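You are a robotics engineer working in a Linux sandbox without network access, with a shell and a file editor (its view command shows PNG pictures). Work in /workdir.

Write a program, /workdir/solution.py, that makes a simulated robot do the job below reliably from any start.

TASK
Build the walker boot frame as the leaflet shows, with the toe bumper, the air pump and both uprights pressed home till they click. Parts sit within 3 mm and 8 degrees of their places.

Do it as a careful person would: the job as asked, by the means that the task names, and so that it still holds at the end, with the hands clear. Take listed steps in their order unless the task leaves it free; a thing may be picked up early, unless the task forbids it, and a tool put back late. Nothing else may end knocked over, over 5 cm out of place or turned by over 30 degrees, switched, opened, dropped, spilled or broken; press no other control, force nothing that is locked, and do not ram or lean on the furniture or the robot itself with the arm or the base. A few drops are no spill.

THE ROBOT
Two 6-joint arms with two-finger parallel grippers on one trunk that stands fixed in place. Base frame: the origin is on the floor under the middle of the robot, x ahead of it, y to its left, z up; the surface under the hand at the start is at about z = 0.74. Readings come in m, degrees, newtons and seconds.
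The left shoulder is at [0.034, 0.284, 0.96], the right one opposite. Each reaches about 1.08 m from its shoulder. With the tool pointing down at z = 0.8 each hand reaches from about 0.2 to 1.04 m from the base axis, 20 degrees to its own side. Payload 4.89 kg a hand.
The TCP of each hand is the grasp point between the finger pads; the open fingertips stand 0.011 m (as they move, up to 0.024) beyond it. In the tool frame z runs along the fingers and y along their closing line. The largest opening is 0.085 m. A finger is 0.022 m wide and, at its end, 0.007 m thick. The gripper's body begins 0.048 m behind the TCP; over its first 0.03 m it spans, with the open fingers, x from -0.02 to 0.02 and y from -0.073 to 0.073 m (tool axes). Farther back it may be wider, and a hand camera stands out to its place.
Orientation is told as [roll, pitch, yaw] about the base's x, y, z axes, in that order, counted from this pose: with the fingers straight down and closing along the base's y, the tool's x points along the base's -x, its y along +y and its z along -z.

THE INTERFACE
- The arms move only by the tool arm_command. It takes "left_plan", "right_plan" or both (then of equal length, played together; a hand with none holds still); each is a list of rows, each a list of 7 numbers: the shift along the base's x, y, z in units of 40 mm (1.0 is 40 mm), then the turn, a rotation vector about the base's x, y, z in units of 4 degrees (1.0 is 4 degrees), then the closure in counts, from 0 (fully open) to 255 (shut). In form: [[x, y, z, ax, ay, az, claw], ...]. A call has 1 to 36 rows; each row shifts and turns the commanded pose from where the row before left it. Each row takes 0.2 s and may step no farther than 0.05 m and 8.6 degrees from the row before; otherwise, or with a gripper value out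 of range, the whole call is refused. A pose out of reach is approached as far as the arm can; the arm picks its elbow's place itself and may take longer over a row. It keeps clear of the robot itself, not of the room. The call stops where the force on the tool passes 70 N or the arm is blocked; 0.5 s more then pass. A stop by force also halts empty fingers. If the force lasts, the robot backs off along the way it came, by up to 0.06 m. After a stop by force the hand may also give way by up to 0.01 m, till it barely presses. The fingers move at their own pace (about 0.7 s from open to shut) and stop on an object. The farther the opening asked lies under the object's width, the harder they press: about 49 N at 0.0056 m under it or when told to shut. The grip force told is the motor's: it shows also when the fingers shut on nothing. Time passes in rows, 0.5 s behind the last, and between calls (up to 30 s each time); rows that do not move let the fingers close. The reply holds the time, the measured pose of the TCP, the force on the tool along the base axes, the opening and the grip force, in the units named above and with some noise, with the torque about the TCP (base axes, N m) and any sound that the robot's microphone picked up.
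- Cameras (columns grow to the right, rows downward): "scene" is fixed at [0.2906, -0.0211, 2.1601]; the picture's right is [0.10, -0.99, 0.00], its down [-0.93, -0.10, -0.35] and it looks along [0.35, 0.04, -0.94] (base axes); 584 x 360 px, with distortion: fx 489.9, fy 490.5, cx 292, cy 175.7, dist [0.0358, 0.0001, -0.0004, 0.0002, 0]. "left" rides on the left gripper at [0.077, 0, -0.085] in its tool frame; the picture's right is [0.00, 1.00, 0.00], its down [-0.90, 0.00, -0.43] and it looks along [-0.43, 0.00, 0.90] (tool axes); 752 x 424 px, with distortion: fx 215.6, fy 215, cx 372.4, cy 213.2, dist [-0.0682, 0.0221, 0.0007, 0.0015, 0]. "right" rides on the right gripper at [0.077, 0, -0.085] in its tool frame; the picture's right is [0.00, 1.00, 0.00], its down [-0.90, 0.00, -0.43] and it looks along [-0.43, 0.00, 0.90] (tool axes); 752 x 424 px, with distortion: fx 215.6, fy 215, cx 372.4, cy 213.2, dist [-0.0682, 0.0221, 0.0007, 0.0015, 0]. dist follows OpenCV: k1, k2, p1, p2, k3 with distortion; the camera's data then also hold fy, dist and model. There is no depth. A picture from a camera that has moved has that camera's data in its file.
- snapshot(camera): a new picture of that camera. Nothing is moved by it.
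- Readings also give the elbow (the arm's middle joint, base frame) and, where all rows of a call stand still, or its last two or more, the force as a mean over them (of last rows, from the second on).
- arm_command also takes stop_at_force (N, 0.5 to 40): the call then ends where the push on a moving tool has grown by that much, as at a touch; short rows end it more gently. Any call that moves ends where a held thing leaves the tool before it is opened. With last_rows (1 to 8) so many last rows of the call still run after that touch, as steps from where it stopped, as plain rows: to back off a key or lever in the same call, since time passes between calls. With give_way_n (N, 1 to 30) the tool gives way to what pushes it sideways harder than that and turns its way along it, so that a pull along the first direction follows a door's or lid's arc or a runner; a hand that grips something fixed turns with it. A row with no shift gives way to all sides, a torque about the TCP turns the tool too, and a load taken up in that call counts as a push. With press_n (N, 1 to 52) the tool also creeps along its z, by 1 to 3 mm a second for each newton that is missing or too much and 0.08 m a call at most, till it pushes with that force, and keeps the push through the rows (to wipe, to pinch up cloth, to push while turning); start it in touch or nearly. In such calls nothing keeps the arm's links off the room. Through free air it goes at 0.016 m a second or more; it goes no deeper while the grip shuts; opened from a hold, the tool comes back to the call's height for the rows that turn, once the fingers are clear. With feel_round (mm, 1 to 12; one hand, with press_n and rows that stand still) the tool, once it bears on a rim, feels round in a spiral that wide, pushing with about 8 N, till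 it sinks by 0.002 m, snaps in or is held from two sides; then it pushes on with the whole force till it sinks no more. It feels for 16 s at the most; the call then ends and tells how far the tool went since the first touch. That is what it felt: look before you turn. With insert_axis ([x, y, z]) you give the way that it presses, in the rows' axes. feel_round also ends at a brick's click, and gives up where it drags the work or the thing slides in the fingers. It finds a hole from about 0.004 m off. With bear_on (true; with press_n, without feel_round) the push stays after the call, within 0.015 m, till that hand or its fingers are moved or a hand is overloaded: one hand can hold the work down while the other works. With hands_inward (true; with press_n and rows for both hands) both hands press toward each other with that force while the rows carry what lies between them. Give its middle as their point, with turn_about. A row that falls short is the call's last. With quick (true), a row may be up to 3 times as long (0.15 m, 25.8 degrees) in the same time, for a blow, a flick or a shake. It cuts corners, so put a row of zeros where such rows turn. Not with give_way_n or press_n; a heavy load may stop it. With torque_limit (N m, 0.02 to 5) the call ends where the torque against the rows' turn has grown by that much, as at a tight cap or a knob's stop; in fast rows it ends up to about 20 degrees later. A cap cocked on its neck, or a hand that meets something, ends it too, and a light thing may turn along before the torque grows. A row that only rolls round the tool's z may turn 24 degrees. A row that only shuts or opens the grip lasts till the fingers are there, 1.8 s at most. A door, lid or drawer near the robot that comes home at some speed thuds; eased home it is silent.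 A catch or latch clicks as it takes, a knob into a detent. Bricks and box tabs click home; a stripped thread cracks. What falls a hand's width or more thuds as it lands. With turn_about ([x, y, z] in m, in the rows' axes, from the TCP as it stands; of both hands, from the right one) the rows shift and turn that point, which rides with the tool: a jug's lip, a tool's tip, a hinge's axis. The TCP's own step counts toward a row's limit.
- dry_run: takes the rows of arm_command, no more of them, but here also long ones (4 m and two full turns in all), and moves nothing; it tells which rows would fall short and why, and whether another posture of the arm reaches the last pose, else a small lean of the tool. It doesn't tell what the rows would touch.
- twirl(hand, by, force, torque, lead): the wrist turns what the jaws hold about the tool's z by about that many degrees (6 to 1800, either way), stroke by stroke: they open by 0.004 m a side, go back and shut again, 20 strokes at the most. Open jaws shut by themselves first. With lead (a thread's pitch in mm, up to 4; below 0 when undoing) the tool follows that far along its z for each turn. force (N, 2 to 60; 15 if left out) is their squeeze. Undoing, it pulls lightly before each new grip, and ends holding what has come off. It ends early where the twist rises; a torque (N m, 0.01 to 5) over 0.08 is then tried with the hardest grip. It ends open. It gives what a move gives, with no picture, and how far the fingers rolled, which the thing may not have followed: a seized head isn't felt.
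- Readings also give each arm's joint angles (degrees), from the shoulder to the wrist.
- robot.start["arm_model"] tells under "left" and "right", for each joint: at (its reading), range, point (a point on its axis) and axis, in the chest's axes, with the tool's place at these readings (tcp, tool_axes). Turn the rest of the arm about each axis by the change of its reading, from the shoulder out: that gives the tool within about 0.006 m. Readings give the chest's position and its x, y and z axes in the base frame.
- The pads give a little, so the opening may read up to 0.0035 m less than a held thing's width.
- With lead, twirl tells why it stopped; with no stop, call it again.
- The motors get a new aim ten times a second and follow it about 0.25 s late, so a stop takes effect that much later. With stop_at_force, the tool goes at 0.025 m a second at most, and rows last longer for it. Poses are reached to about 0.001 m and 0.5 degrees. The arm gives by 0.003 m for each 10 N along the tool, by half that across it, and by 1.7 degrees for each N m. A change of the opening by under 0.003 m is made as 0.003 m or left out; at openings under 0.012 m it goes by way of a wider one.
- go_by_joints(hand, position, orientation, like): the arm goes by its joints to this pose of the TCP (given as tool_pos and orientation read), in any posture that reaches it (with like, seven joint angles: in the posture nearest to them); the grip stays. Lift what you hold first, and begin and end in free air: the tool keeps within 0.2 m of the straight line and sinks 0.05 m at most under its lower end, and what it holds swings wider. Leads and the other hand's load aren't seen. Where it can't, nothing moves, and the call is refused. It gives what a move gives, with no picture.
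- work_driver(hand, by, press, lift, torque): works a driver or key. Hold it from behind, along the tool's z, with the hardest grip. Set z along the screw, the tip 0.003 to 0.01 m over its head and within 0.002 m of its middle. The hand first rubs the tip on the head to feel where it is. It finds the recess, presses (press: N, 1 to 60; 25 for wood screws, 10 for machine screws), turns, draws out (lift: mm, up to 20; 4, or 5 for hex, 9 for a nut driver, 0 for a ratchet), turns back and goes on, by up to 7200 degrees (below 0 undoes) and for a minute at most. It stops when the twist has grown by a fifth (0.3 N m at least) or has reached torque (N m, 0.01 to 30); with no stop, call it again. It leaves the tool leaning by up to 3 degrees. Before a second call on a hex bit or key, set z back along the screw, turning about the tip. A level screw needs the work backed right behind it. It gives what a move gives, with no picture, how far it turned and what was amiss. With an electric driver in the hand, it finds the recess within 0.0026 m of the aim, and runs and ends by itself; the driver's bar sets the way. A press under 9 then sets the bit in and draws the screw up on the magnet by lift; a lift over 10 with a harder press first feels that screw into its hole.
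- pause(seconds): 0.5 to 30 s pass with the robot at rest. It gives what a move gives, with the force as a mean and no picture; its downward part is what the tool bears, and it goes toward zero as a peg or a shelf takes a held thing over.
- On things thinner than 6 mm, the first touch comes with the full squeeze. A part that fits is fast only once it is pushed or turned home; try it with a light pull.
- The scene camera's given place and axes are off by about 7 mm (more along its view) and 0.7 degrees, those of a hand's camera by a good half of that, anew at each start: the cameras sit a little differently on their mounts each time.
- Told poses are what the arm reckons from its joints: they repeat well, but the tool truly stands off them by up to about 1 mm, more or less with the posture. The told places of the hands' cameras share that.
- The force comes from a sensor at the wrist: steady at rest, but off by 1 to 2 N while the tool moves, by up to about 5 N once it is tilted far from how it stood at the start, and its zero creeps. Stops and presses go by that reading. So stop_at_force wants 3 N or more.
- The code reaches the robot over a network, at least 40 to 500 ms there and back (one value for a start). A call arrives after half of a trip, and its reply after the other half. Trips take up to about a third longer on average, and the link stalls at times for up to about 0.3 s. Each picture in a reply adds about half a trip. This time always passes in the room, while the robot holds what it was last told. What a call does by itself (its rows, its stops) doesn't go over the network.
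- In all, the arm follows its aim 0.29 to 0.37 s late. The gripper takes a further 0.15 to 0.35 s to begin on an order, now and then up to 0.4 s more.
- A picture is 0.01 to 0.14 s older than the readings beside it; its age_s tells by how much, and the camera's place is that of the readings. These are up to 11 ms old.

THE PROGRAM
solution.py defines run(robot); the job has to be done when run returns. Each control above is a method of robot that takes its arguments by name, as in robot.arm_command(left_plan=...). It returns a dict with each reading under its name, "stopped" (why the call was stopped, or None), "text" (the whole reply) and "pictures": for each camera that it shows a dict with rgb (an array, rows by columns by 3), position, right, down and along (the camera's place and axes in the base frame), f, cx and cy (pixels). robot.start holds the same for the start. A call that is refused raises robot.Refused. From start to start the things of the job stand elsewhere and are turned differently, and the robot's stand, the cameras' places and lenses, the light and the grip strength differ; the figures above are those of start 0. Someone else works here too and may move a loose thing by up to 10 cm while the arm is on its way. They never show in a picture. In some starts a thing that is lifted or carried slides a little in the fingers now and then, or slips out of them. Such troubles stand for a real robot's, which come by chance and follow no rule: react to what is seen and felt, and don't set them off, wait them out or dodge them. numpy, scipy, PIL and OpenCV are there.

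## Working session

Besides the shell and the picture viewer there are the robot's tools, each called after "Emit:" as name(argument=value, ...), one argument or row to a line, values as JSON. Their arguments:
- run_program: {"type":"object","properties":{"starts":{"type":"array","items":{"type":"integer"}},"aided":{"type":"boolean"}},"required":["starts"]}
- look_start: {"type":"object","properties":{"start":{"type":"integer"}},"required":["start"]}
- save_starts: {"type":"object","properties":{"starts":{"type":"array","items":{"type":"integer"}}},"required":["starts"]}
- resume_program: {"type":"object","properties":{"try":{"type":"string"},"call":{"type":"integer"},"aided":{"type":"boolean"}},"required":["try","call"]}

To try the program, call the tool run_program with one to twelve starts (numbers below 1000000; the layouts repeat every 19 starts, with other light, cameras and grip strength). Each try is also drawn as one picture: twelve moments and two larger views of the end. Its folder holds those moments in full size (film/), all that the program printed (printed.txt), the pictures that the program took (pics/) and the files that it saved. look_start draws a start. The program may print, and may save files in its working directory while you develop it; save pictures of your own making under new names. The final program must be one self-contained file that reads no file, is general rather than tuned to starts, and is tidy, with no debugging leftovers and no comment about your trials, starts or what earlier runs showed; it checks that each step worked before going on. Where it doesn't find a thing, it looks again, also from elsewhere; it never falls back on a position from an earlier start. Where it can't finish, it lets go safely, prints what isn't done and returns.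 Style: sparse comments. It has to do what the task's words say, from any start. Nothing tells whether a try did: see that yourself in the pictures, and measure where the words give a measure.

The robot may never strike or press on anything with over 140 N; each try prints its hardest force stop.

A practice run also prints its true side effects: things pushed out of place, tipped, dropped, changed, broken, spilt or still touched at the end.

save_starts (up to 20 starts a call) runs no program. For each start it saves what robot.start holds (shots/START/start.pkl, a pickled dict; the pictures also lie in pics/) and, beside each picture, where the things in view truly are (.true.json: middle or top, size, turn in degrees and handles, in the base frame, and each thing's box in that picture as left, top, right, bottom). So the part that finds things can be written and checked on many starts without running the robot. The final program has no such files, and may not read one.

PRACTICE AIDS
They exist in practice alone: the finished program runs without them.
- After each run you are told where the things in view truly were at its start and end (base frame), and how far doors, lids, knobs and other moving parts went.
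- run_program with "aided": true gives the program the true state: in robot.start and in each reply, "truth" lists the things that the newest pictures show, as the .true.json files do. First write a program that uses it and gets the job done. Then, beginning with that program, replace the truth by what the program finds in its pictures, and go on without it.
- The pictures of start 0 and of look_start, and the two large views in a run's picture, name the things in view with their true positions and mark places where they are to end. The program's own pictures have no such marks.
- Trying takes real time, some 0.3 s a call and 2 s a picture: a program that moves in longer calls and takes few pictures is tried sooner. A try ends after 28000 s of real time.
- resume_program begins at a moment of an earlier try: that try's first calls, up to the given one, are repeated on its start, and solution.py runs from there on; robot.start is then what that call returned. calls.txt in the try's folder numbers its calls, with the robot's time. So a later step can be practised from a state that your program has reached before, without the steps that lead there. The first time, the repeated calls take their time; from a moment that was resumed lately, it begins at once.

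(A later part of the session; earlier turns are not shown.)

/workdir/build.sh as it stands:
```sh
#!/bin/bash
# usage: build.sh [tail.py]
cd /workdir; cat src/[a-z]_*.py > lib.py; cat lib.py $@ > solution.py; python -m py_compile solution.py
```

```bash
cd /workdir && ./build.sh && awk 'length>120' solution.py | head && wc -l solution.py && diff <(cat solution_051.py) solution.py | head -150; cat late.txt; cat dev.sh
```

```text
1952 solution.py
1215c1215,1216
<                 fit = adjust(Fit(part.shape, pose, spread, taken), [view])
---
>                 load = [pose @ other.seat @ other.shape.boxes for other in aboard]
>                 fit = adjust(Fit(part.shape, pose, spread, np.concatenate([taken, *load])), [view])
1276a1278,1283
>     def may_lie(self, part, pose):
>         """Whether the part would rest on something at this pose, and be neither in the table nor in another part."""
>         boxes, table = pose @ part.shape.boxes, np.array(ROOM[:1])
>         return gap(boxes, table) > -9 and min(gap(boxes, table), gap(boxes, self.boxes())) < 10 \
>             and (part in self.foams or gap(boxes, self.boxes(self.board, self.shell, *self.uprights)) > -5)
> 
1290d1296
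<                 room = gap(fit.pose @ part.shape.boxes, self.boxes(self.board, self.shell, *self.uprights))
1292c1298
<                         and (room > -5 or part in self.foams):
---
>                         and self.may_lie(part, fit.pose):
1512c1518
<         up = approach(pose @ hold.tool)
---
>         up = -(pose @ hold.tool)[:3, 2] if part is self.shell else approach(pose @ hold.tool)
1600a1607,1618
>     def shell_hold(self, goal):
>         """A grip on the near socket with which the left arm can draw the shell to the goal."""
>         shell = self.shell
>         holds = [Hold(tips_over(SOCKET_X, -SOCKET_Y, 73, 180, lean), 18.9, spare=10) for lean in (0, 15)]
>         holds += [Hold(tips_over(SOCKET_X, -SOCKET_Y, 64, -90, lean), 58, spare=8) for lean in (45, 35)]
>         for hold in holds:
>             path = [pose @ hold.tool @ shift(z=z) for pose in (shell.pose, goal) for z in (0, -60)]
>             if all(self.left.solve(shift(8) @ tool) is not None for tool in path) \
>                     and all(gap(tool @ gripper_boxes(hold.open), self.boxes(shell)) > 3 for tool in path[:2]):
>                 return hold
>         raise Trouble("the shell cannot be taken hold of")
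> 
1602c1620
<         """Draws the shell by its near socket to where the arms can work on it."""
---
>         """Draws the shell to where the arms can work on it."""
1606,1614c1624
<         holds = [Hold(tips_over(SOCKET_X, -SOCKET_Y, 73, 180, lean), 18.9, spare=10) for lean in (0, 15)]
<         holds += [Hold(tips_over(SOCKET_X, -SOCKET_Y, 64, -90, lean), 58, spare=8) for lean in (30, 45)]
<         for hold in holds:
<             path = [shift(z=z) @ pose @ hold.tool for pose in (shell.pose, goal) for z in (0, 55)]
<             if all(arm.solve(shift(8) @ tool) is not None for tool in path) \
<                     and all(gap(tool @ gripper_boxes(hold.open), self.boxes(shell)) > 3 for tool in path[:2]):
<                 break
<         else:
<             raise Trouble("the shell cannot be taken hold of")
---
>         hold = self.shell_hold(goal)
1620,1621c1630,1634
<         arm.step(55 * Z)
<         self.refit(shell, [self.look(arm)], LOOSELY)
---
>         arm.step(-60 * arm.tool[:3, 2])
>         if arm.tool[2, 2] < -0.9:
>             self.refit(shell, [self.look(arm)], LOOSELY)
>         else:
>             self.check_shell()
1634a1648
>             self.shell_hold(goal)
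def go(j):
    lib.print=lambda *a: log('!!',*a)
    j.take_stock(); j.persist(j.draw_shell,j.shell); save(j,'shell')
    for p in j.steps:
        j.persist(j.fit_part,p); j.shell.shape.colour+=' '+p.shape.colour; save(j,p.name)
        by={'near upright':(0,-45),'near wide guide':(0,30),'far tip':(0,-45)}.get(p.name)
        if by:
            goal=shift(895+by[0],80+by[1],740)@turn(Z,-78)
            try:
                ok=j.workable(goal,3); log('!! FORCED DRAW',by,ok,'clicks',j.clicks)
                if ok: j.draw_shell(j.shell,goal)
                log('!! drawn, clicks',j.clicks)
            except Trouble as e:
                log('!! DRAW TROUBLE',e); j.recover(False)
    save(j,''); log('END'); j.finish(); print('missing',[p.name for p in j.steps if not p.placed])
#!/bin/bash
# usage: dev.sh  (body of def go(j) on stdin)
cd /workdir; cat src/[a-z]_*.py > lib.py; python -m py_compile lib.py
{ echo "import sys; sys.path.insert(0,'/workdir')"; echo "from harness import *"; cat; echo; echo "def run(robot): session(robot,getattr(lib,'Job',Scene),go)"; } > solution.py; python -m py_compile solution.py
```

```bash
cd /workdir && cp solution.py solution_v9_untested.py && ./dev.sh < late.txt && head -5 solution.py
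```

```text
import sys; sys.path.insert(0,'/workdir')
from harness import *
def go(j):
    lib.print=lambda *a: log('!!',*a)
    j.take_stock(); j.persist(j.draw_shell,j.shell); save(j,'shell')
```

Emit:
run_program(
  starts=[1073,1069],
  aided=true,
)

```text
start 1073: the program ran to its end; ended at 3521 s after 1628 calls; force stops 0; side effects: wb tip0 on the floor; picture: runs/054_start1073/film.png
truly, at the start (base frame, m): boot shell middle [0.916, 0.076, 0.787], turned -76.0 degrees; foam insole middle [0.717, -0.102, 0.762], turned -89.0 degrees; green heel wedge middle [0.794, 0.416, 0.744], turned -83.0 degrees; yellow heel wedge middle [0.916, 0.412, 0.744], turned -94.0 degrees; red heel wedge middle [0.679, 0.428, 0.744], turned -97.0 degrees; wide strap guide middle [0.658, -0.303, 0.754], turned -98.0 degrees; narrow strap guide middle [0.814, -0.333, 0.754], turned -72.0 degrees; upright tip middle [1.013, -0.297, 0.752], turned -106.0 degrees; wide strap guide middle [0.839, -0.202, 0.754], turned -88.0 degrees; narrow strap guide middle [0.892, -0.27, 0.754], turned -107.0 degrees; upright tip middle [0.937, -0.382, 0.752], turned -96.0 degrees; toe bumper middle [0.95, -0.18, 0.758], turned -63.0 degrees; air pump middle [0.865, 0.298, 0.757], turned -64.0 degrees; boot upright middle [0.672, 0.177, 0.761], turned 1.0 degrees; boot upright middle [0.748, 0.179, 0.761], turned 1.0 degrees; boot parts board middle [0.714, 0.031, 0.749], turned -89.0 degrees
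truly, at the end (base frame, m): boot shell middle [0.888, 0.036, 0.787], turned -77.0 degrees; foam insole middle [0.889, 0.03, 0.776], turned -77.0 degrees; green heel wedge middle [0.878, 0.079, 0.784], turned -77.0 degrees; yellow heel wedge middle [0.875, 0.092, 0.793], turned -77.0 degrees; red heel wedge middle [0.872, 0.104, 0.802], turned -77.0 degrees; wide strap guide middle [0.819, 0.067, 0.884], turned -77.0 degrees; narrow strap guide middle [0.818, 0.068, 0.949], turned -77.0 degrees; wide strap guide middle [0.936, 0.095, 0.884], turned 103.0 degrees; narrow strap guide middle [0.937, 0.095, 0.949], turned 103.0 degrees; upright tip middle [0.937, 0.095, 0.996], turned 103.0 degrees; toe bumper middle [0.921, -0.108, 0.79], turned -77.0 degrees; air pump middle [0.855, 0.179, 0.817], turned 159.0 degrees; boot upright middle [0.937, 0.095, 0.893], turned -77.0 degrees; boot upright middle [0.818, 0.067, 0.893], turned -77.0 degrees; walker boot leaflet middle [1.142, -0.259, 0.873], turned -90.0 degrees; boot parts board middle [0.714, 0.031, 0.749], turned -89.0 degrees
raise Trouble(f"the {part.name} could not be put in its place")
lib.Trouble: the near tip could not be put in its place

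start 1069: the program ran to its end; ended at 1136 s after 637 calls; force stops 0; side effects: none; picture: runs/054_start1069/film.png
truly, at the start (base frame, m): boot shell middle [0.939, 0.053, 0.787], turned -100.0 degrees; foam insole middle [0.706, -0.113, 0.762], turned -92.0 degrees; green heel wedge middle [0.803, 0.413, 0.744], turned -111.0 degrees; yellow heel wedge middle [0.966, 0.407, 0.744], turned -86.0 degrees; red heel wedge middle [0.689, 0.422, 0.744], turned -95.0 degrees; wide strap guide middle [0.677, -0.304, 0.754], turned -88.0 degrees; narrow strap guide middle [0.831, -0.298, 0.754], turned -101.0 degrees; upright tip middle [1.013, -0.281, 0.752], turned -84.0 degrees; wide strap guide middle [0.758, -0.31, 0.754], turned -89.0 degrees; narrow strap guide middle [0.889, -0.275, 0.754], turned -66.0 degrees; upright tip middle [0.958, -0.372, 0.752], turned -74.0 degrees; toe bumper middle [0.897, -0.185, 0.758], turned -75.0 degrees; air pump middle [0.932, 0.296, 0.757], turned -64.0 degrees; boot upright middle [0.677, 0.169, 0.761], turned -2.0 degrees; boot upright middle [0.753, 0.166, 0.761], turned -2.0 degrees; boot parts board middle [0.71, 0.02, 0.749], turned -92.0 degrees
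truly, at the end (base frame, m): boot shell middle [0.894, 0.039, 0.787], turned -74.0 degrees; foam insole middle [0.895, 0.032, 0.776], turned -74.0 degrees; green heel wedge middle [0.882, 0.081, 0.784], turned -74.0 degrees; yellow heel wedge middle [0.878, 0.094, 0.793], turned -75.0 degrees; red heel wedge middle [0.875, 0.107, 0.802], turned -75.0 degrees; wide strap guide middle [0.823, 0.067, 0.884], turned -74.0 degrees; narrow strap guide middle [0.939, 0.101, 0.949], turned 106.0 degrees; upright tip middle [0.823, 0.067, 0.996], turned -74.0 degrees; wide strap guide middle [0.939, 0.101, 0.884], turned 106.0 degrees; narrow strap guide middle [0.822, 0.067, 0.949], turned 106.0 degrees; upright tip middle [0.939, 0.101, 0.996], turned 106.0 degrees; toe bumper middle [0.934, -0.103, 0.79], turned -74.0 degrees; air pump middle [0.854, 0.18, 0.817], turned 87.0 degrees; boot upright middle [0.94, 0.101, 0.893], turned -74.0 degrees; boot upright middle [0.823, 0.067, 0.892], turned -74.0 degrees
missing []
```

```bash
cd /workdir && ls runs/054_start1073 | head; W=170 ./lg.sh runs/054_start1073 '!!' | head -60; cat lg.sh
```

```text
calls.txt
crash.pkl
film
film.png
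fits.pkl
log.txt
pics
printed.txt
solution.py
!! FORCED DRAW (0, -45) True clicks 4
!! drawn, clicks 4
!! FORCED DRAW (0, 30) True clicks 4
!! drawn, clicks 4
!! FORCED DRAW (0, -45) True clicks 4
!! drawn, clicks 4
!! Trouble: the left arm was stopped: stopped in row 13 (left hand): the held thing left the tool; the commanded pose is now the measured one.
!! Trouble: the near tip was not found.
!! Trouble: the near tip was not found.
!! Trouble: the near tip was not found.
!! Trouble: the near tip was not found.
#!/bin/bash
# compact log of the last (or given) run: lg.sh [dir|-] [grep pattern]
cd /workdir; d=$1; [ -z "$d" -o "$d" = - ] && d=$(ls -d runs/* | tail -1)
grep -E "${2:-.}" $d/log.txt | grep -v ' snap ' | grep -Ev 'MOVED.* (88[345]|89[234]|94[89]|950|99[567])\].*->.* (88[345]|89[234]|94[89]|950|99[567])\]' | sed -E "s/\{'stop_at_force': ([0-9.]+)\}/sf\1/; s/stopped in row ([0-9]+) \((left|right) hand\): the force on the tool changed.*/TOUCH r\1/; s/-0\.0+([] ])/0\1/g; s/([[ ])0\.0+([] ])/\10\2/g; s/\[-?0 -?0 -?0\]//g; s/, 'insert_axis': \[0, 0, -1\]//; s/ T\[[^]]*\]//; s/ +/ /g" | cut -c1-${W:-210}
```

View /workdir/runs/054_start1073/film.png

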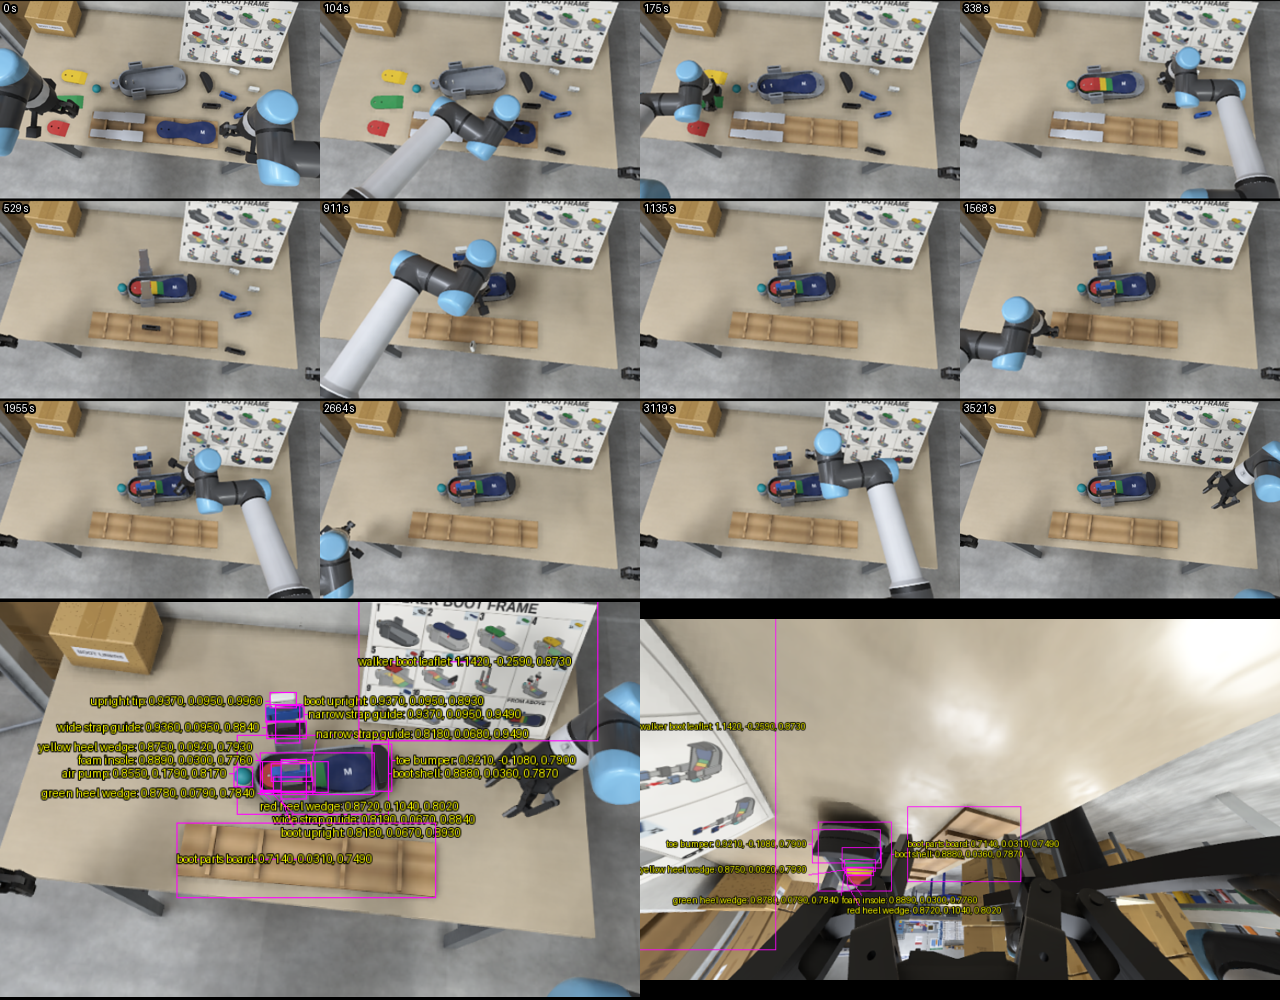

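```bash
cd /workdir && grep -n 'held thing left' runs/054_start1073/log.txt | cut -c1-300; n=$(grep -n 'held thing left' runs/054_start1073/log.txt | head -1 | cut -d: -f1); sed -n "$((n-40)),$((n+8))p" runs/054_start1073/log.txt | cut -c1-230
```

```text
976:!! Trouble: the left arm was stopped: stopped in row 13 (left hand): the held thing left the tool; the commanded pose is now the measured one.
>> fit_part near tip
>> relay near tip  
>> pick right near tip [0.0 4.1 27.2][180.0 15.0 90.0] 
#500 t863.9 L n14 [-296.4 380.8 -86.4][5 9 59] c75  -> [559.9 480.6 1000.8] F[0.1 -0.2 -0.9] T[0.03 0.02 -0.03] w60.8 g0.1   
#501 t867.9 R n15 [449.0 183.2 -182.4][-3 -15 -16] c87  -> [1009.7 -295.4 817.4] F[-1.1 1.1 1.7] T[-0.08 -0.11 0.02] w56.0 g0.0   
#502 snap right
   fit[refit] far tip v[502] sup0.83 n83 tinge0.98 d[1.09 -0.25 -2.34 0.04 0.05 0.21 -0.00] [1013.8 -297.6 737.7][0.1 -0.0 73.3]
#503 t870.6 R n1 [1.2 -0.3 -38.3][0 -0 0] c87 {'stop_at_force': 5} -> [1010.5 -296.5 779.7] F[-0.1 0.9 2.5] T[-0.05 0.08 -0.01] w56.0 g0.0   
#504 snap right
   fit[refit] far tip v[502, 504] sup0.72 n166 tinge0.91 d[-0.51 0.06 -1.40 -0.01 0.05 0.14 -0.00] [1013.3 -297.6 738.6][0.0 0.0 73.5]
#505 t872.3 R n1 [-0.4 0.3 -13.4][0 -0 0] c87 {'stop_at_force': 5} -> [1010.5 -296.4 766.5] F[-0.2 1.1 1.8] T[-0.08 0.03 -0.01] w56.0 g0.1   
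#506 t874.8 R n3 [0.0 0.0 0.0][0 0 0] c146  -> [1010.4 -296.4 766.5] F[-0.2 1.1 1.8] T[-0.08 0.03 0.00] w44.0 g32.2   
#507 t875.8 R n1 [0.0 0.0 25.0][0 0 0] c146  -> [1010.4 -296.8 790.9] F[0.5 1.5 1.4] T[-0.15 0.11 -0.05] w44.0 g31.8   
#508 snap right
   truth held upright tip in tool [0.2 0.6 14.2] mine [0.5 0.0 16.1] yaw-106.0 tilt0
   fit[grip] far tip v[508] sup0.83 n83 tinge0.38 d[0.14 0.00 -0.52 -0.08 3.28 0.02 -0.03] [1011.6 -297.9 763.7][3.3 0.1 73.5]
>> put_down right  
#509 t883.0 R n29 [-299.4 338.1 8.7][-0 -3 16] c146  -> [710.8 42.1 799.8] F[-0.1 1.6 2.3] T[-0.15 0.10 -0.03] w44.0 g32.1   
#510 snap right
   truth held upright tip in tool [-0.4 0.2 15.8] mine [0.9 0.0 15.6] yaw-90.0 tilt3
   fit[grip] far tip v[510] sup0.77 n83 tinge-1.00 d[-0.06 -0.03 0.09 -0.02 -0.45 -0.23 -0.01] [714.0 41.7 772.5][-0.2 -0.1 90.3]
#511 t884.4 R n1 [0.1 -0.8 -4.9][-0 0 -0] c146 {'stop_at_force': 5} -> [711.2 41.2 795.0] F[-0.2 1.5 1.7] T[-0.13 0.05 -0.03] w44.0 g32.0   
#512 t886.3 R n1 [-0.1 0.1 -23.0][-0 0 0] c146 {'stop_at_force': 3.5} -> [711.2 40.9 774.7] F[-0.1 1.5 2.2] T[-0.12 0.06 -0.02] w44.0 g31.6 TOUCH  
#513 t888.2 R n3 [0.0 0.0 0.0][0 0 0] c87  -> [711.3 40.8 774.7] F[0.3 1.3 1.7] T[-0.10 0.11 -0.02] w56.0 g0.1   
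#514 t889.4 R n2 [0.0 0.0 45.0][0 0 0] c87  -> [711.3 41.1 819.5] F[-0.8 0.7 1.2] T[-0.04 -0.04 0.00] w56.0 g0.0   
>> pick left near tip [-17.7 0.0 28.3][180.0 40.0 180.0] 
#515 t893.9 R n18 [-150.3 -520.7 180.6][0 18 -0] c87  -> [560.2 -479.6 1000.7] F[-0.1 0.7 0.9] T[-0.08 -0.01 0.02] w56.0 g0.1   
#516 t899.2 L n22 [154.3 -457.1 -174.6][50 -27 78] c171  -> [714.2 23.5 826.4] F[-0.7 0.3 0.7] T[-0.11 -0.08 -0.04] w27.7 g0.0   
#517 snap left
   fit[refit] far tip v[517] sup0.67 n65 tinge0.44 d[1.72 2.37 -0.11 -0.02 0.06 0.40 0.00] [716.0 42.9 747.5][0.1 0.0 90.2]
#518 t901.9 L n1 [1.4 1.5 -38.5][-0 -0 0] c171 {'stop_at_force': 5} -> [715.0 24.6 787.4] F[-0.6 0.1 1.0] T[-0.12 -0.06 -0.05] w27.7 g0.0   
#519 snap left
   fit[refit] far tip v[517, 519] sup0.75 n107 tinge0.01 d[0.33 -1.01 0.66 -0.15 0.02 0.25 -0.00] [716.4 41.8 748.3][0.0 0.2 90.5]
#520 t903.5 L n1 [0.6 -0.8 -11.3][-0 0 0] c171 {'stop_at_force': 5} -> [715.8 23.9 776.2] F[-1.1 -0.1 0.9] T[-0.07 -0.12 -0.09] w27.7 g0.1   
#521 t905.6 L n3 [0.0 0.0 0.0][0 0 0] c231  -> [715.8 23.9 776.1] F[-1.2 0.0 0.9] T[-0.09 -0.12 -0.10] w16.0 g33.9   
#522 t906.7 L n1 [0.0 0.0 25.0][0 0 0] c231  -> [715.8 24.2 801.8] F[-0.6 -0.2 0.9] T[-0.07 -0.06 -0.04] w16.0 g34.4   
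#523 snap left
   truth held upright tip in tool [-2.6 0.2 22.9] mine [-3.3 0.0 23.8] yaw-90.0 tilt0
   fit[grip] far tip v[523] sup0.77 n40 tinge-0.35 d[-0.23 -0.12 -0.06 0.05 -0.45 0.16 0.00] [716.9 42.4 774.0][0.0 -0.1 90.3]
#524 t910.5 L n32 [98.3 60.1 259.3][-83 -15 -148] c231  -> [752.6 43.5 975.2] F[0.5 -0.1 -1.2] T[0.02 0.11 -0.01] w6.7 g0.0 LEFT-TOOL {'heard': 'thud'} 
!! Trouble: the left arm was stopped: stopped in row 13 (left hand): the held thing left the tool; the commanded pose is now the measured one.
>> recover 
#525 t911.6 L n1 [0.0 0.0 30.0][0 0 0] c231  -> [752.4 43.5 1005.3] F[0.0 -0.9 -0.6] T[0.12 0.03 -0.04] w6.7 g0.2  {'heard': 'thud'} 
#526 snap left
   truth AT upright tip [1160.0 -208.0 21.0] -34/145
#527 t913.9 L n3 [0.0 0.0 0.0][0 0 0] c171  -> [752.4 43.5 1005.3] F[-0.1 -0.8 -0.6] T[0.11 0.01 -0.04] w27.7 g0.0   
>> check_shell 
#528 t915.6 L n4 [63.4 -21.5 77.8][-5 -15 -20] c75  -> [816.2 22.4 1083.0] F[0.8 -0.7 -0.2] T[0.08 0.12 -0.02] w59.6 g0.0   
#529 snap left
```

```bash
cd /workdir && wc -l src/*.py && cat src/g_*.py
```

```text
  116 src/a_geom.py
  185 src/b_shapes.py
  341 src/c_vision.py
  257 src/d_arm.py
  171 src/e_parts.py
  277 src/f_scene.py
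  218 src/g_handling.py
  387 src/h_job.py
 1952 total
# ---------------------------------------------------------------- taking, carrying and putting down

IN_HAND = (1.5, 1, 0.8, 0.4, 1.5, 0.6, 0.02)
HEADINGS = (-90, -110, -70, -135, 90, 70, 110, 45, 180, 0)


class Handler(Scene):

    def fits(self, arm, pose, hold, margin, part, rise=50):
        """Whether the arm can come down to the pose and keep 'margin' from the things beside its fingers."""
        if pose[2, 2] > -0.45 or abs(pose[2, 1]) > 0.6 or not arm.within_reach(pose):
            return False
        under, beside, up = self.ground(part), self.upstanding(part), approach(pose)

        def clear(boxes):
            return gap(boxes, under, 0) > -1 and gap(boxes, beside, margin + 1) > margin

        if not all(clear(shift(*height * up) @ pose @ gripper_boxes(hold.open)) for height in (0, 20, 60, 100, 140)):
            return False
        joints = arm.solve(pose)
        return joints is not None and arm.solve(shift(*rise * up) @ pose) is not None \
            and clear(arm.body(joints, hold.open, loaded=False))

    def fitting_holds(self, part):
        """The arms and holds with which the part can be brought down to its seat."""
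        seat = self.shell.pose @ part.seat
        lift = part.entry if part in self.foams else 0
        return [(arm, hold) for hold in part.holds for arm in self.arms
                if self.fits(arm, shift(z=lift) @ seat @ hold.tool, hold, 1, part, rise=part.entry - lift + 32)]

    def can_take(self, arm, pose, hold, margin, part):
        """Whether the arm can come down to the part and has it in sight on the way."""
        tool, points = pose @ hold.tool, carry(pose, part.shape.points)
        eyes = (carry(tool, MOUNT[:3, 3]) + height * approach(tool) for height in (50, 12))
        return self.fits(arm, tool, hold, margin, part) \
            and all(hidden(eye, points, self.upstanding(part)).mean() < 0.5 for eye in eyes)

    def way_to_take(self, part, pose, options, margin):
        for (arm, hold), alike in itertools.product(options, part.alike):
            if self.can_take(arm, pose @ alike, hold, margin, part):
                return arm, hold, pose @ alike
        return None

    def places(self, part):
        """Free poses in which the part could be put down."""
        shape, board, everything = part.shape, self.board, self.boxes(part)
        sites = [carry(board.pose, (x, 0, 8)) for x in (-10, 15, -35)]
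        for x, y in itertools.product((690, 800), (60, -410)):
            sites.append(max(grid([[x, y], [x + 110, y + 420]], 30, TABLE).reshape(-1, 3),
                             key=lambda site: gap(shift(*site)[None], everything, 90) - 0.02 * abs(site[1])))
        poses = []
        for side, site, yaw in itertools.product(part.sides, sites, HEADINGS):
            pose = turn(Z, yaw) @ side @ shift(*-shape.middle)
            poses.append(shift(*site - carry(pose, shape.points)[:, 2].min() * Z) @ pose)
        poses += [twin.home for twin in self.steps if twin.shape is shape]
        others = self.boxes(part, board)
        return [pose for pose in poses if gap(pose @ shape.boxes, others) > 20
                and gap(shift(z=4) @ pose @ shape.boxes, board.pose @ board.shape.boxes) > 0]

    def plain_ways(self, part):
        """Every spare hold with either arm, the steepest first."""
        return sorted(itertools.product(part.spares, [part.pose @ alike for alike in part.alike], self.arms),
                      key=lambda way: round((way[1] @ way[0].tool)[2, 2] + 0.25 * way[0].rank, 1))

    def skew_ways(self, part):
        """For a part in an awkward place: holds that are more and more askew and off its middle."""
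        chance, ways = np.random.default_rng(self.picks), []
        plain = [(hold, pose, arm) for hold, pose, arm in self.plain_ways(part)
                 if hold.rank == 0 and (pose @ hold.tool)[2, 2] < -0.45 and abs((pose @ hold.tool)[2, 1]) < 0.6]
        for amount in np.linspace(0.4, 1, 30000) if plain else ():
            hold, pose, arm = plain[chance.integers(len(plain))]
            hold = skewed(part.shape, pose, hold, amount * chance.uniform(-1, 1, 5))
            if arm.within_reach(pose @ hold.tool) and encloses(part.shape, hold) \
                    and self.can_take(arm, pose, hold, 1.5, part):
                ways.append((hold, pose, arm))
                if len(ways) > 5:
                    break
        return ways

    def relay(self, part, options, ways):
        """Moves the part a step toward lying where and how it can be taken for fitting. Says whether it could."""
        places = self.places(part)
        for _ in range(3):
            flat = [place for place in places if self.way_to_take(part, place, options, 6)]
            tilted = [part.tilted(place, angle) for angle in part.tilts for place in flat]
            for goals, margin, (hold, pose, arm) in itertools.product(filter(None, (flat, tilted)), (6, 1.5), ways):
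                if self.can_take(arm, pose, hold, margin, part):
                    for place in goals:
                        if self.fits(arm, place @ hold.tool, hold, 6, part):
                            self.pick(arm, part, hold, pose)
                            self.put_down(arm, place, goals is tilted)
                            if hold.rank == ASKEW or goals is tilted:
                                self.search(part, part.middle)
                            return True
            options = [(arm, hold) for arm, hold in itertools.product(self.arms, part.spares) if hold.rank == 0
                       and any(self.fits(arm, place @ hold.tool, hold, 6, part) for place in flat + tilted)]
        return False

    def make_room(self, part):
        """Moves away a loose part that lies close by, and on which this one may lean. Says whether it could."""
        for other in self.loose():
            if other is not part and gap(other.pose @ other.shape.boxes, part.pose @ part.shape.boxes) < 20 \
                    and self.relay(other, self.fitting_holds(other), self.plain_ways(other)):
                self.focus = part
                self.search(part, part.middle)
                return True
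        return False

    def fetch(self, part):
        """Takes the part with a hold that suits its seat. Returns the arm that holds it."""
        for arm in self.arms:
            if arm.held is part:
                return arm
        for _ in range(6):
            options = self.fitting_holds(part)
            if not options:
                raise Trouble(f"the seat of the {part.name} is out of reach")
            way = self.way_to_take(part, part.pose, options, 6) or self.way_to_take(part, part.pose, options, 2.5)
            if way:
                self.pick(way[0], part, *way[1:])
                return way[0]
            if not (self.relay(part, options, self.plain_ways(part)) or self.make_room(part)
                    or self.relay(part, options, self.skew_ways(part))):
                break
        raise Trouble(f"there is no way to take the {part.name}")

    def carried(self):
        return [arm.tool @ arm.held.grip @ arm.held.shape.boxes for arm in self.arms if arm.held]

    def refit(self, part, views, spread=CLOSELY, pivot=None, least=0.42):
        blockers = np.concatenate([self.boxes(part, self.board), *self.carried()])
        fit = adjust(Fit(part.shape, part.settled(), spread, blockers, pivot), views)
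        if fit.support < 0.65:
            fit = hopped(fit, views, (5, 5, 0, 0, 0, 0), spread)
        if fit.support < least or fit.latest < 0.7 * least:
            raise Trouble(f"the {part.name} is not where it was")
        part.pose = fit.pose

    def between_pads(self, arm, grip):
        tip = fingertip(arm.opening)
        return gap(grip @ arm.held.shape.boxes, box((-9, 9), (-5, 5), (tip - 35, tip - 1))[None]) <= 0

    def holding(self, arm, view=None):
        """Foam hardly keeps the fingers apart, so it is known by their force and by its colour."""
        part = arm.held
        if not self.between_pads(arm, part.grip):
            return False
        if part in self.foams:
            return view is None or arm.squeezing or view.tinge(part.shape, view.tool @ part.grip, ()) > 0.5
        return arm.opening > part.hold.shut + 1.5

    def check_grip(self, arm, view):
        """Measures how the part sits in the fingers. Says whether the picture showed that."""
        part = arm.held
        squash = min(1.0, arm.opening / part.soft) if part.soft and part.hold.width > 35 else 1.0
        fit = Fit(part.shape, view.tool @ part.grip, IN_HAND, self.boxes(), view.tool @ shift(z=12), squash)
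        fit = follow(fit, view) if self.holding(arm, view) else fit
        grip, felt = inv(view.tool) @ fit.pose, part in self.foams and arm.squeezing
        shown = fit.support > 0.25 and (self.between_pads(arm, grip) or not felt)
        if shown:
            part.grip = grip
        if not self.holding(arm, view):
            raise Trouble(f"the {part.name} is not in the fingers")
        return shown

    def pick(self, arm, part, hold, pose):
        self.focus, self.picks = part, self.picks + 1
        part.rest, part.pose = part.rest @ inv(part.pose) @ pose, pose
        self.park(self.other(arm))
        arm.claw = counts(hold.open)
        up = -(pose @ hold.tool)[:3, 2] if part is self.shell else approach(pose @ hold.tool)
        self.travel(arm, shift(*50 * up) @ pose @ hold.tool)
        views = [self.look(arm)]
        self.refit(part, views, LOOSELY)
        arm.move(shift(*12 * up) @ part.settled() @ hold.tool, stop_at_force=5)
        views.append(self.look(arm))
        self.refit(part, views)
        arm.move(part.pose @ hold.tool, stop_at_force=5)
        miss = inv(arm.tool) @ part.pose @ hold.tool
        if norm(miss[:3, 3]) > 4:
            raise Trouble(f"something is in the way of the {part.name}")
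        for _ in range(2 if part in self.foams else 1):
            arm.jaws(hold.shut)
        part.grip, part.hold, arm.held = shift(miss[0, 3], 0, miss[2, 3]) @ inv(hold.tool), hold, part
        if arm.opening > hold.width + 3.5:
            self.release(arm, hold.open)
            raise Trouble(f"the {part.name} does not lie as it seemed")
        if part is not self.shell:
            off = part.middle - carry(self.shell.pose @ part.seat, part.shape.middle)
            arm.step(max(part.lift, (part.entry + 20 - off[2]) * (norm(off[:2]) < 15)) * Z)
            self.check_grip(arm, self.look(arm))

    def release(self, arm, opening):
        part = arm.held
        part.pose, part.grip, arm.held = arm.tool @ part.grip, None, None
        arm.jaws(opening)

    def put_down(self, arm, place, topples=False):
        part = arm.held
        self.park(self.other(arm))
        self.travel(arm, shift(z=part.lift) @ place @ inv(part.grip))
        self.check_grip(arm, self.look(arm))
        arm.move(shift(z=20) @ place @ inv(part.grip), stop_at_force=5)
        arm.move(shift(z=-3) @ place @ inv(part.grip), stop_at_force=3.5)
        self.release(arm, part.hold.open)
        part.rest = place
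        arm.step(-110 * arm.tool[:3, 2] if topples else 45 * Z)

    def lay_aside(self, arm):
        part = arm.held
        options = self.fitting_holds(part)
        places = [place for place in self.places(part)
                  if self.fits(arm, shift(z=8) @ place @ inv(part.grip), part.hold, 6, part)]
        if not places:
            raise Trouble(f"there is no place for the {part.name}")
        self.put_down(arm, next((place for place in places if self.way_to_take(part, place, options, 6)), places[0]))
```

```bash
cd /workdir && ls runs/054_start1073/film; grep -n "52[3-6]" runs/054_start1073/calls.txt | head -8 | cut -c1-250; grep -h 'LEFT-TOOL' runs/04[4-9]*/log.txt runs/05*/log.txt 2>/dev/null | cut -c1-170; for d in runs/04[4-9]* runs/05*; do if [ -f $d/printed.txt ]; then c=$(grep -c 'left the tool' $d/printed.txt); [ $c -gt 0 ] && echo $d $c; fi; done
```

```text
00_0s.png
01_104s.png
02_175s.png
03_338s.png
04_529s.png
05_911s.png
06_1135s.png
07_1568s.png
08_1955s.png
09_2664s.png
10_3119s.png
11_3521s.png
318:318 523.8 s arm_command
523:523 906.9 s snapshot
524:524 910.5 s arm_command
525:525 911.6 s arm_command
526:526 911.8 s snapshot
1193:1193 2525.4 s arm_command
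1194:1194 2525.6 s snapshot
1523:1523 3284.0 s snapshot
#62 t162.7 L n3 [0.0 0.0 0.0][0 0 0] c96  -> [734.9 -65.9 780.3] F[0.1 -0.9 2.0] T[-0.14 -0.04 0.00] w54.0 g2.8 LEFT-TOOL  
#102 t255.2 L n3 [0.0 0.0 0.0][0 0 0] c96  -> [719.1 -93.3 780.1] F[-0.2 -0.4 0.2] T[0.06 -0.04 0.01] w54.1 g4.3 LEFT-TOOL  
#62 t162.1 L n3 [0.0 0.0 0.0][0 0 0] c96  -> [719.9 -67.5 780.1] F[0.2 0.4 2.4] T[-0.05 0.07 0.00] w54.1 g2.7 LEFT-TOOL  
#62 t137.9 L n3 [0.0 0.0 0.0][0 0 0] c96  -> [734.7 -97.3 780.4] F[0.4 0.1 2.6] T[0.00 0.04 -0.03] w54.5 g1.8 LEFT-TOOL  
#62 t148.3 L n3 [0.0 0.0 0.0][0 0 0] c96  -> [736.9 -108.2 781.6] F[0.1 0.7 1.7] T[-0.11 0.05 0.01] w54.1 g2.8 LEFT-TOOL  
#108 t250.6 L n3 [0.0 0.0 0.0][0 0 0] c96  -> [732.2 -80.0 780.0] F[-0.3 0.1 -0.3] T[0.01 -0.05 0.03] w62.9 g0.1 LEFT-TOOL  
#71 t173.7 L n3 [0.0 0.0 0.0][0 0 0] c96  -> [726.3 -87.1 779.1] F[-0.4 0.1 0.4] T[-0.01 -0.06 0.02] w59.2 g10.0 LEFT-TOOL  
#62 t167.1 L n3 [0.0 0.0 0.0][0 0 0] c96  -> [735.5 -65.3 780.0] F[0.1 0.6 2.3] T[-0.09 0.05 0.00] w54.0 g2.6 LEFT-TOOL  
#205 t505.5 L n1 [-0.1 0.0 -29.8][-0 0 0] c96 {'stop_at_force': 3.5} -> [895.2 77.4 794.4] F[-0.4 -0.1 2.6] T[0.05 -0.02 0.03] w53.6 g2.3 LEFT-TOOL  
#94 t205.7 L n3 [0.0 0.0 0.0][0 0 0] c96  -> [823.5 -13.4 812.6] F[-1.0 -2.0 2.3] T[0.12 -0.06 0.01] w59.1 g16.7 LEFT-TOOL  
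#62 t137.9 L n3 [0.0 0.0 0.0][0 0 0] c96  -> [734.9 -97.6 779.5] F[0.3 -0.9 3.1] T[-0.02 0.04 -0.01] w54.5 g3.2 LEFT-TOOL  
#156 t315.3 L n3 [0.0 0.0 0.0][0 0 0] c96  -> [733.4 -93.1 780.2] F[1.0 -0.6 1.6] T[0.08 0.16 -0.01] w54.5 g2.8 LEFT-TOOL  
#180 t344.1 L n1 [0.0 0.0 25.0][0 0 0] c98  -> [793.7 380.3 785.9] F[-0.7 0.4 -0.2] T[-0.06 -0.12 -0.03] w62.0 g0.0 LEFT-TOOL  
#62 t149.8 L n3 [0.0 0.0 0.0][0 0 0] c96  -> [736.3 -108.6 781.0] F[-0.2 0.4 0.6] T[-0.04 0.00 0.01] w53.2 g2.4 LEFT-TOOL  
#62 t153.0 L n3 [0.0 0.0 0.0][0 0 0] c96  -> [725.9 -86.8 779.1] F[0.6 -0.3 0.2] T[0.03 0.06 0.01] w62.3 g1.6 LEFT-TOOL  
#63 t155.0 L n3 [0.0 0.0 0.0][0 0 0] c96  -> [725.4 -86.6 778.6] F[-0.2 -0.1 0.1] T[0.04 -0.01 0.01] w54.9 g4.8 LEFT-TOOL  
#93 t220.4 L n3 [0.0 0.0 0.0][0 0 0] c96  -> [838.3 -19.3 803.2] F[-0.2 2.5 1.5] T[-0.34 0.02 -0.17] w57.0 g12.3 LEFT-TOOL  
#184 t390.5 L n3 [0.0 0.0 0.0][0 0 0] c96  -> [726.4 -87.2 778.4] F[-0.9 0.7 2.2] T[-0.05 0.11 -0.02] w59.8 g2.6 LEFT-TOOL  
#62 t163.1 L n3 [0.0 0.0 0.0][0 0 0] c96  -> [735.4 -65.7 779.0] F[-0.4 0.0 1.9] T[-0.04 0.00 0.00] w54.0 g2.3 LEFT-TOOL  
#73 t183.5 L n1 [0.3 0.1 -30.1][0 0 0] c96 {'stop_at_force': 3.5} -> [895.8 77.1 794.9] F[-0.3 -0.3 0.4] T[0.03 -0.10 0.01] w52.9 g2.8 LEFT-TOOL  
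#83 t200.5 L n3 [0.0 0.0 0.0][0 0 0] c98  -> [782.5 422.7 761.5] F[-0.4 -0.6 0.1] T[0.07 -0.07 0.01] w53.6 g4.9 LEFT-TOOL  
#161 t419.9 L n3 [0.0 0.0 0.0][0 0 0] c98  -> [682.4 22.3 771.3] F[-1.1 -0.4 1.0] T[0.04 -0.14 0.02] w53.6 g4.8 LEFT-TOOL  
#236 t586.9 L n3 [0.0 0.0 0.0][0 0 0] c98  -> [944.7 288.4 762.0] F[-0.7 -0.6 0.1] T[0.08 -0.08 0.05] w53.6 g4.7 LEFT-TOOL  
#83 t178.7 L n3 [0.0 0.0 0.0][0 0 0] c98  -> [818.8 402.3 760.2] F[0.2 -0.1 0.4] T[0.03 0.03 0.00] w56.4 g0.0 LEFT-TOOL  
#84 t180.1 L n3 [0.0 0.0 0.0][0 0 0] c98  -> [819.0 402.2 760.0] F[0.5 -0.1 0.1] T[0.03 0.05 -0.02] w54.1 g3.8 LEFT-TOOL  
#85 t181.3 L n3 [0.0 0.0 0.0][0 0 0] c98  -> [819.0 402.2 759.9] F[-0.3 -0.3 -0.1] T[0.04 -0.04 -0.01] w57.8 g1.8 LEFT-TOOL  
#212 t424.5 L n3 [0.0 0.0 0.0][0 0 0] c102  -> [970.9 208.9 762.5] F[0.4 -0.1 0.3] T[0.04 -0.02 -0.05] w52.8 g5.4 LEFT-TOOL  
#62 t152.8 L n3 [0.0 0.0 0.0][0 0 0] c96  -> [726.0 -86.2 778.8] F[-0.2 -0.5 0.9] T[0.09 -0.04 0.01] w62.6 g1.4 LEFT-TOOL  
#137 t300.7 L n3 [0.0 0.0 0.0][0 0 0] c102  -> [863.6 314.5 762.1] F[-0.1 0.0 -0.3] T[0.03 0.00 0.01] w52.0 g12.8 LEFT-TOOL  
#141 t306.4 L n8 [-63.4 185.3 1.4][-1 0 -33] c102  -> [800.0 500.3 789.0] F[0.5 0.2 -0.2] T[0.00 0.06 -0.02] w49.2 g0.2 LEFT-TOOL  
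#187 t387.8 L n1 [0.0 0.0 25.0][0 0 0] c98  -> [911.4 406.7 784.1] F[-0.4 -0.3 0.0] T[0.04 -0.06 -0.01] w62.3 g0.0 LEFT-TOOL {'heard': 'thud'} 
#211 t439.8 L n3 [0.0 0.0 0.0][0 0 0] c98  -> [911.4 406.6 759.5] F[-1.4 -0.2 2.1] T[0.10 -0.07 0.02] w54.5 g7.7 LEFT-TOOL  
#212 t441.1 L n3 [0.0 0.0 0.0][0 0 0] c98  -> [911.9 406.2 759.6] F[-0.1 -0.6 0.2] T[0.07 -0.05 0.00] w53.1 g11.8 LEFT-TOOL  
#213 t442.3 L n3 [0.0 0.0 0.0][0 0 0] c98  -> [912.3 406.0 759.9] F[-0.6 -0.5 0.1] T[0.09 -0.10 0.00] w53.6 g6.6 LEFT-TOOL  
#245 t500.4 L n1 [0.0 0.0 25.0][0 0 0] c98  -> [914.8 281.5 784.1] F[-0.6 -0.2 -0.2] T[0.03 -0.08 -0.01] w62.1 g0.0 LEFT-TOOL  
#321 t643.1 L n1 [0.0 0.0 25.0][0 0 0] c98  -> [811.0 343.7 779.1] F[-1.1 -0.8 -0.5] T[0.12 -0.15 -0.01] w49.7 g25.6 LEFT-TOOL  
#62 t148.0 L n3 [0.0 0.0 0.0][0 0 0] c96  -> [706.6 -107.3 780.2] F[-1.2 -0.3 1.8] T[0.01 -0.12 0.03] w54.1 g2.9 LEFT-TOOL  
#83 t175.9 L n3 [0.0 0.0 0.0][0 0 0] c98  -> [798.9 379.7 761.5] F[0.9 -0.5 -0.5] T[0.06 0.14 0.00] w53.5 g4.1 LEFT-TOOL  
#396 t672.3 L n17 [222.4 51.5 260.1][0 0 12] c231  -> [726.2 57.6 950.8] F[1.7 -1.7 -1.7] T[0.02 0.16 -0.20] w8.1 g0.1 LEFT-TOOL  
#62 t140.1 L n3 [0.0 0.0 0.0][0 0 0] c96  -> [707.2 -108.2 779.6] F[-0.7 -0.4 1.1] T[0.05 -0.11 0.00] w62.7 g0.1 LEFT-TOOL  
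#86 t195.4 L n11 [178.2 174.9 60.9][-0 -0 11] c96  -> [717.1 -97.8 829.5] F[1.0 -0.4 -0.9] T[0.05 0.14 0.00] w53.2 g0.1 LEFT-TOOL  
#481 t848.6 L n17 [225.2 121.1 258.5][0 -0 11] c231  -> [849.7 117.0 1070.4] F[1.4 -1.9 0.0] T[0.19 0.13 -0.15] w8.1 g0.1 LEFT-TOOL {'heard': 'thud'} 
#583 t1049.2 L n16 [220.8 122.3 259.1][-0 -0 10] c231  -> [755.3 67.3 1016.7] F[1.5 -1.9 -2.1] T[0.01 0.12 -0.18] w6.7 g0.0 LEFT-TOOL {'heard': 'thud'} 
#62 t129.6 L n3 [0.0 0.0 0.0][0 0 0] c96  -> [736.1 -65.7 780.2] F[1.1 0.1 3.2] T[-0.03 0.15 -0.04] w54.4 g2.2 LEFT-TOOL  
#84 t155.8 L n3 [0.0 0.0 0.0][0 0 0] c98  -> [817.5 419.9 759.9] F[-0.1 -0.5 0.6] T[0.06 -0.02 -0.02] w54.1 g3.2 LEFT-TOOL  
#247 t365.3 L n21 [50.7 -125.5 200.5][73 -66 -59] c165  -> [765.0 223.0 849.7] F[0.4 0.7 1.2] T[0.04 0.03 -0.10] w29.9 g0.5 LEFT-TOOL  
#62 t147.6 L n3 [0.0 0.0 0.0][0 0 0] c96  -> [707.6 -107.4 779.8] F[-1.0 -0.5 1.5] T[0.03 -0.09 0.01] w54.1 g2.1 LEFT-TOOL  
#238 t412.3 L n1 [0.0 0.0 30.0][0 0 0] c165  -> [678.0 192.3 806.0] F[-0.7 -0.5 0.5] T[0.05 -0.07 0.03] w29.9 g0.0 LEFT-TOOL  
#333 t563.3 L n21 [179.3 395.9 267.0][-0 -0 8] c231  -> [763.6 -286.3 926.6] F[-0.8 0.2 1.1] T[0.00 -0.09 0.02] w7.1 g0.1 LEFT-TOOL  
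#527 t923.4 R n18 [-247.7 403.4 6.4][-1 -0 -15] c231  -> [709.9 34.4 800.9] F[0.6 -0.4 -0.5] T[0.02 0.05 -0.01] w8.3 g0.8 LEFT-TOOL  
#62 t143.8 L n3 [0.0 0.0 0.0][0 0 0] c96  -> [717.3 -97.6 780.7] F[0.5 -0.8 1.4] T[0.13 0.08 0.02] w54.3 g2.6 LEFT-TOOL  
#84 t174.5 L n3 [0.0 0.0 0.0][0 0 0] c98  -> [799.2 379.3 761.5] F[-0.1 -0.3 -0.5] T[0.04 -0.01 0.00] w53.5 g4.3 LEFT-TOOL  
#524 t910.5 L n32 [98.3 60.1 259.3][-83 -15 -148] c231  -> [752.6 43.5 975.2] F[0.5 -0.1 -1.2] T[0.02 0.11 -0.01] w6.7 g0.0 LEFT-TOOL {'heard': 'thud'} 
runs/047_start1046 1
runs/047_start1049 1
runs/047_start1053 2
runs/047_start1054 1
runs/051_start1071 1
runs/051_start1074 1
```

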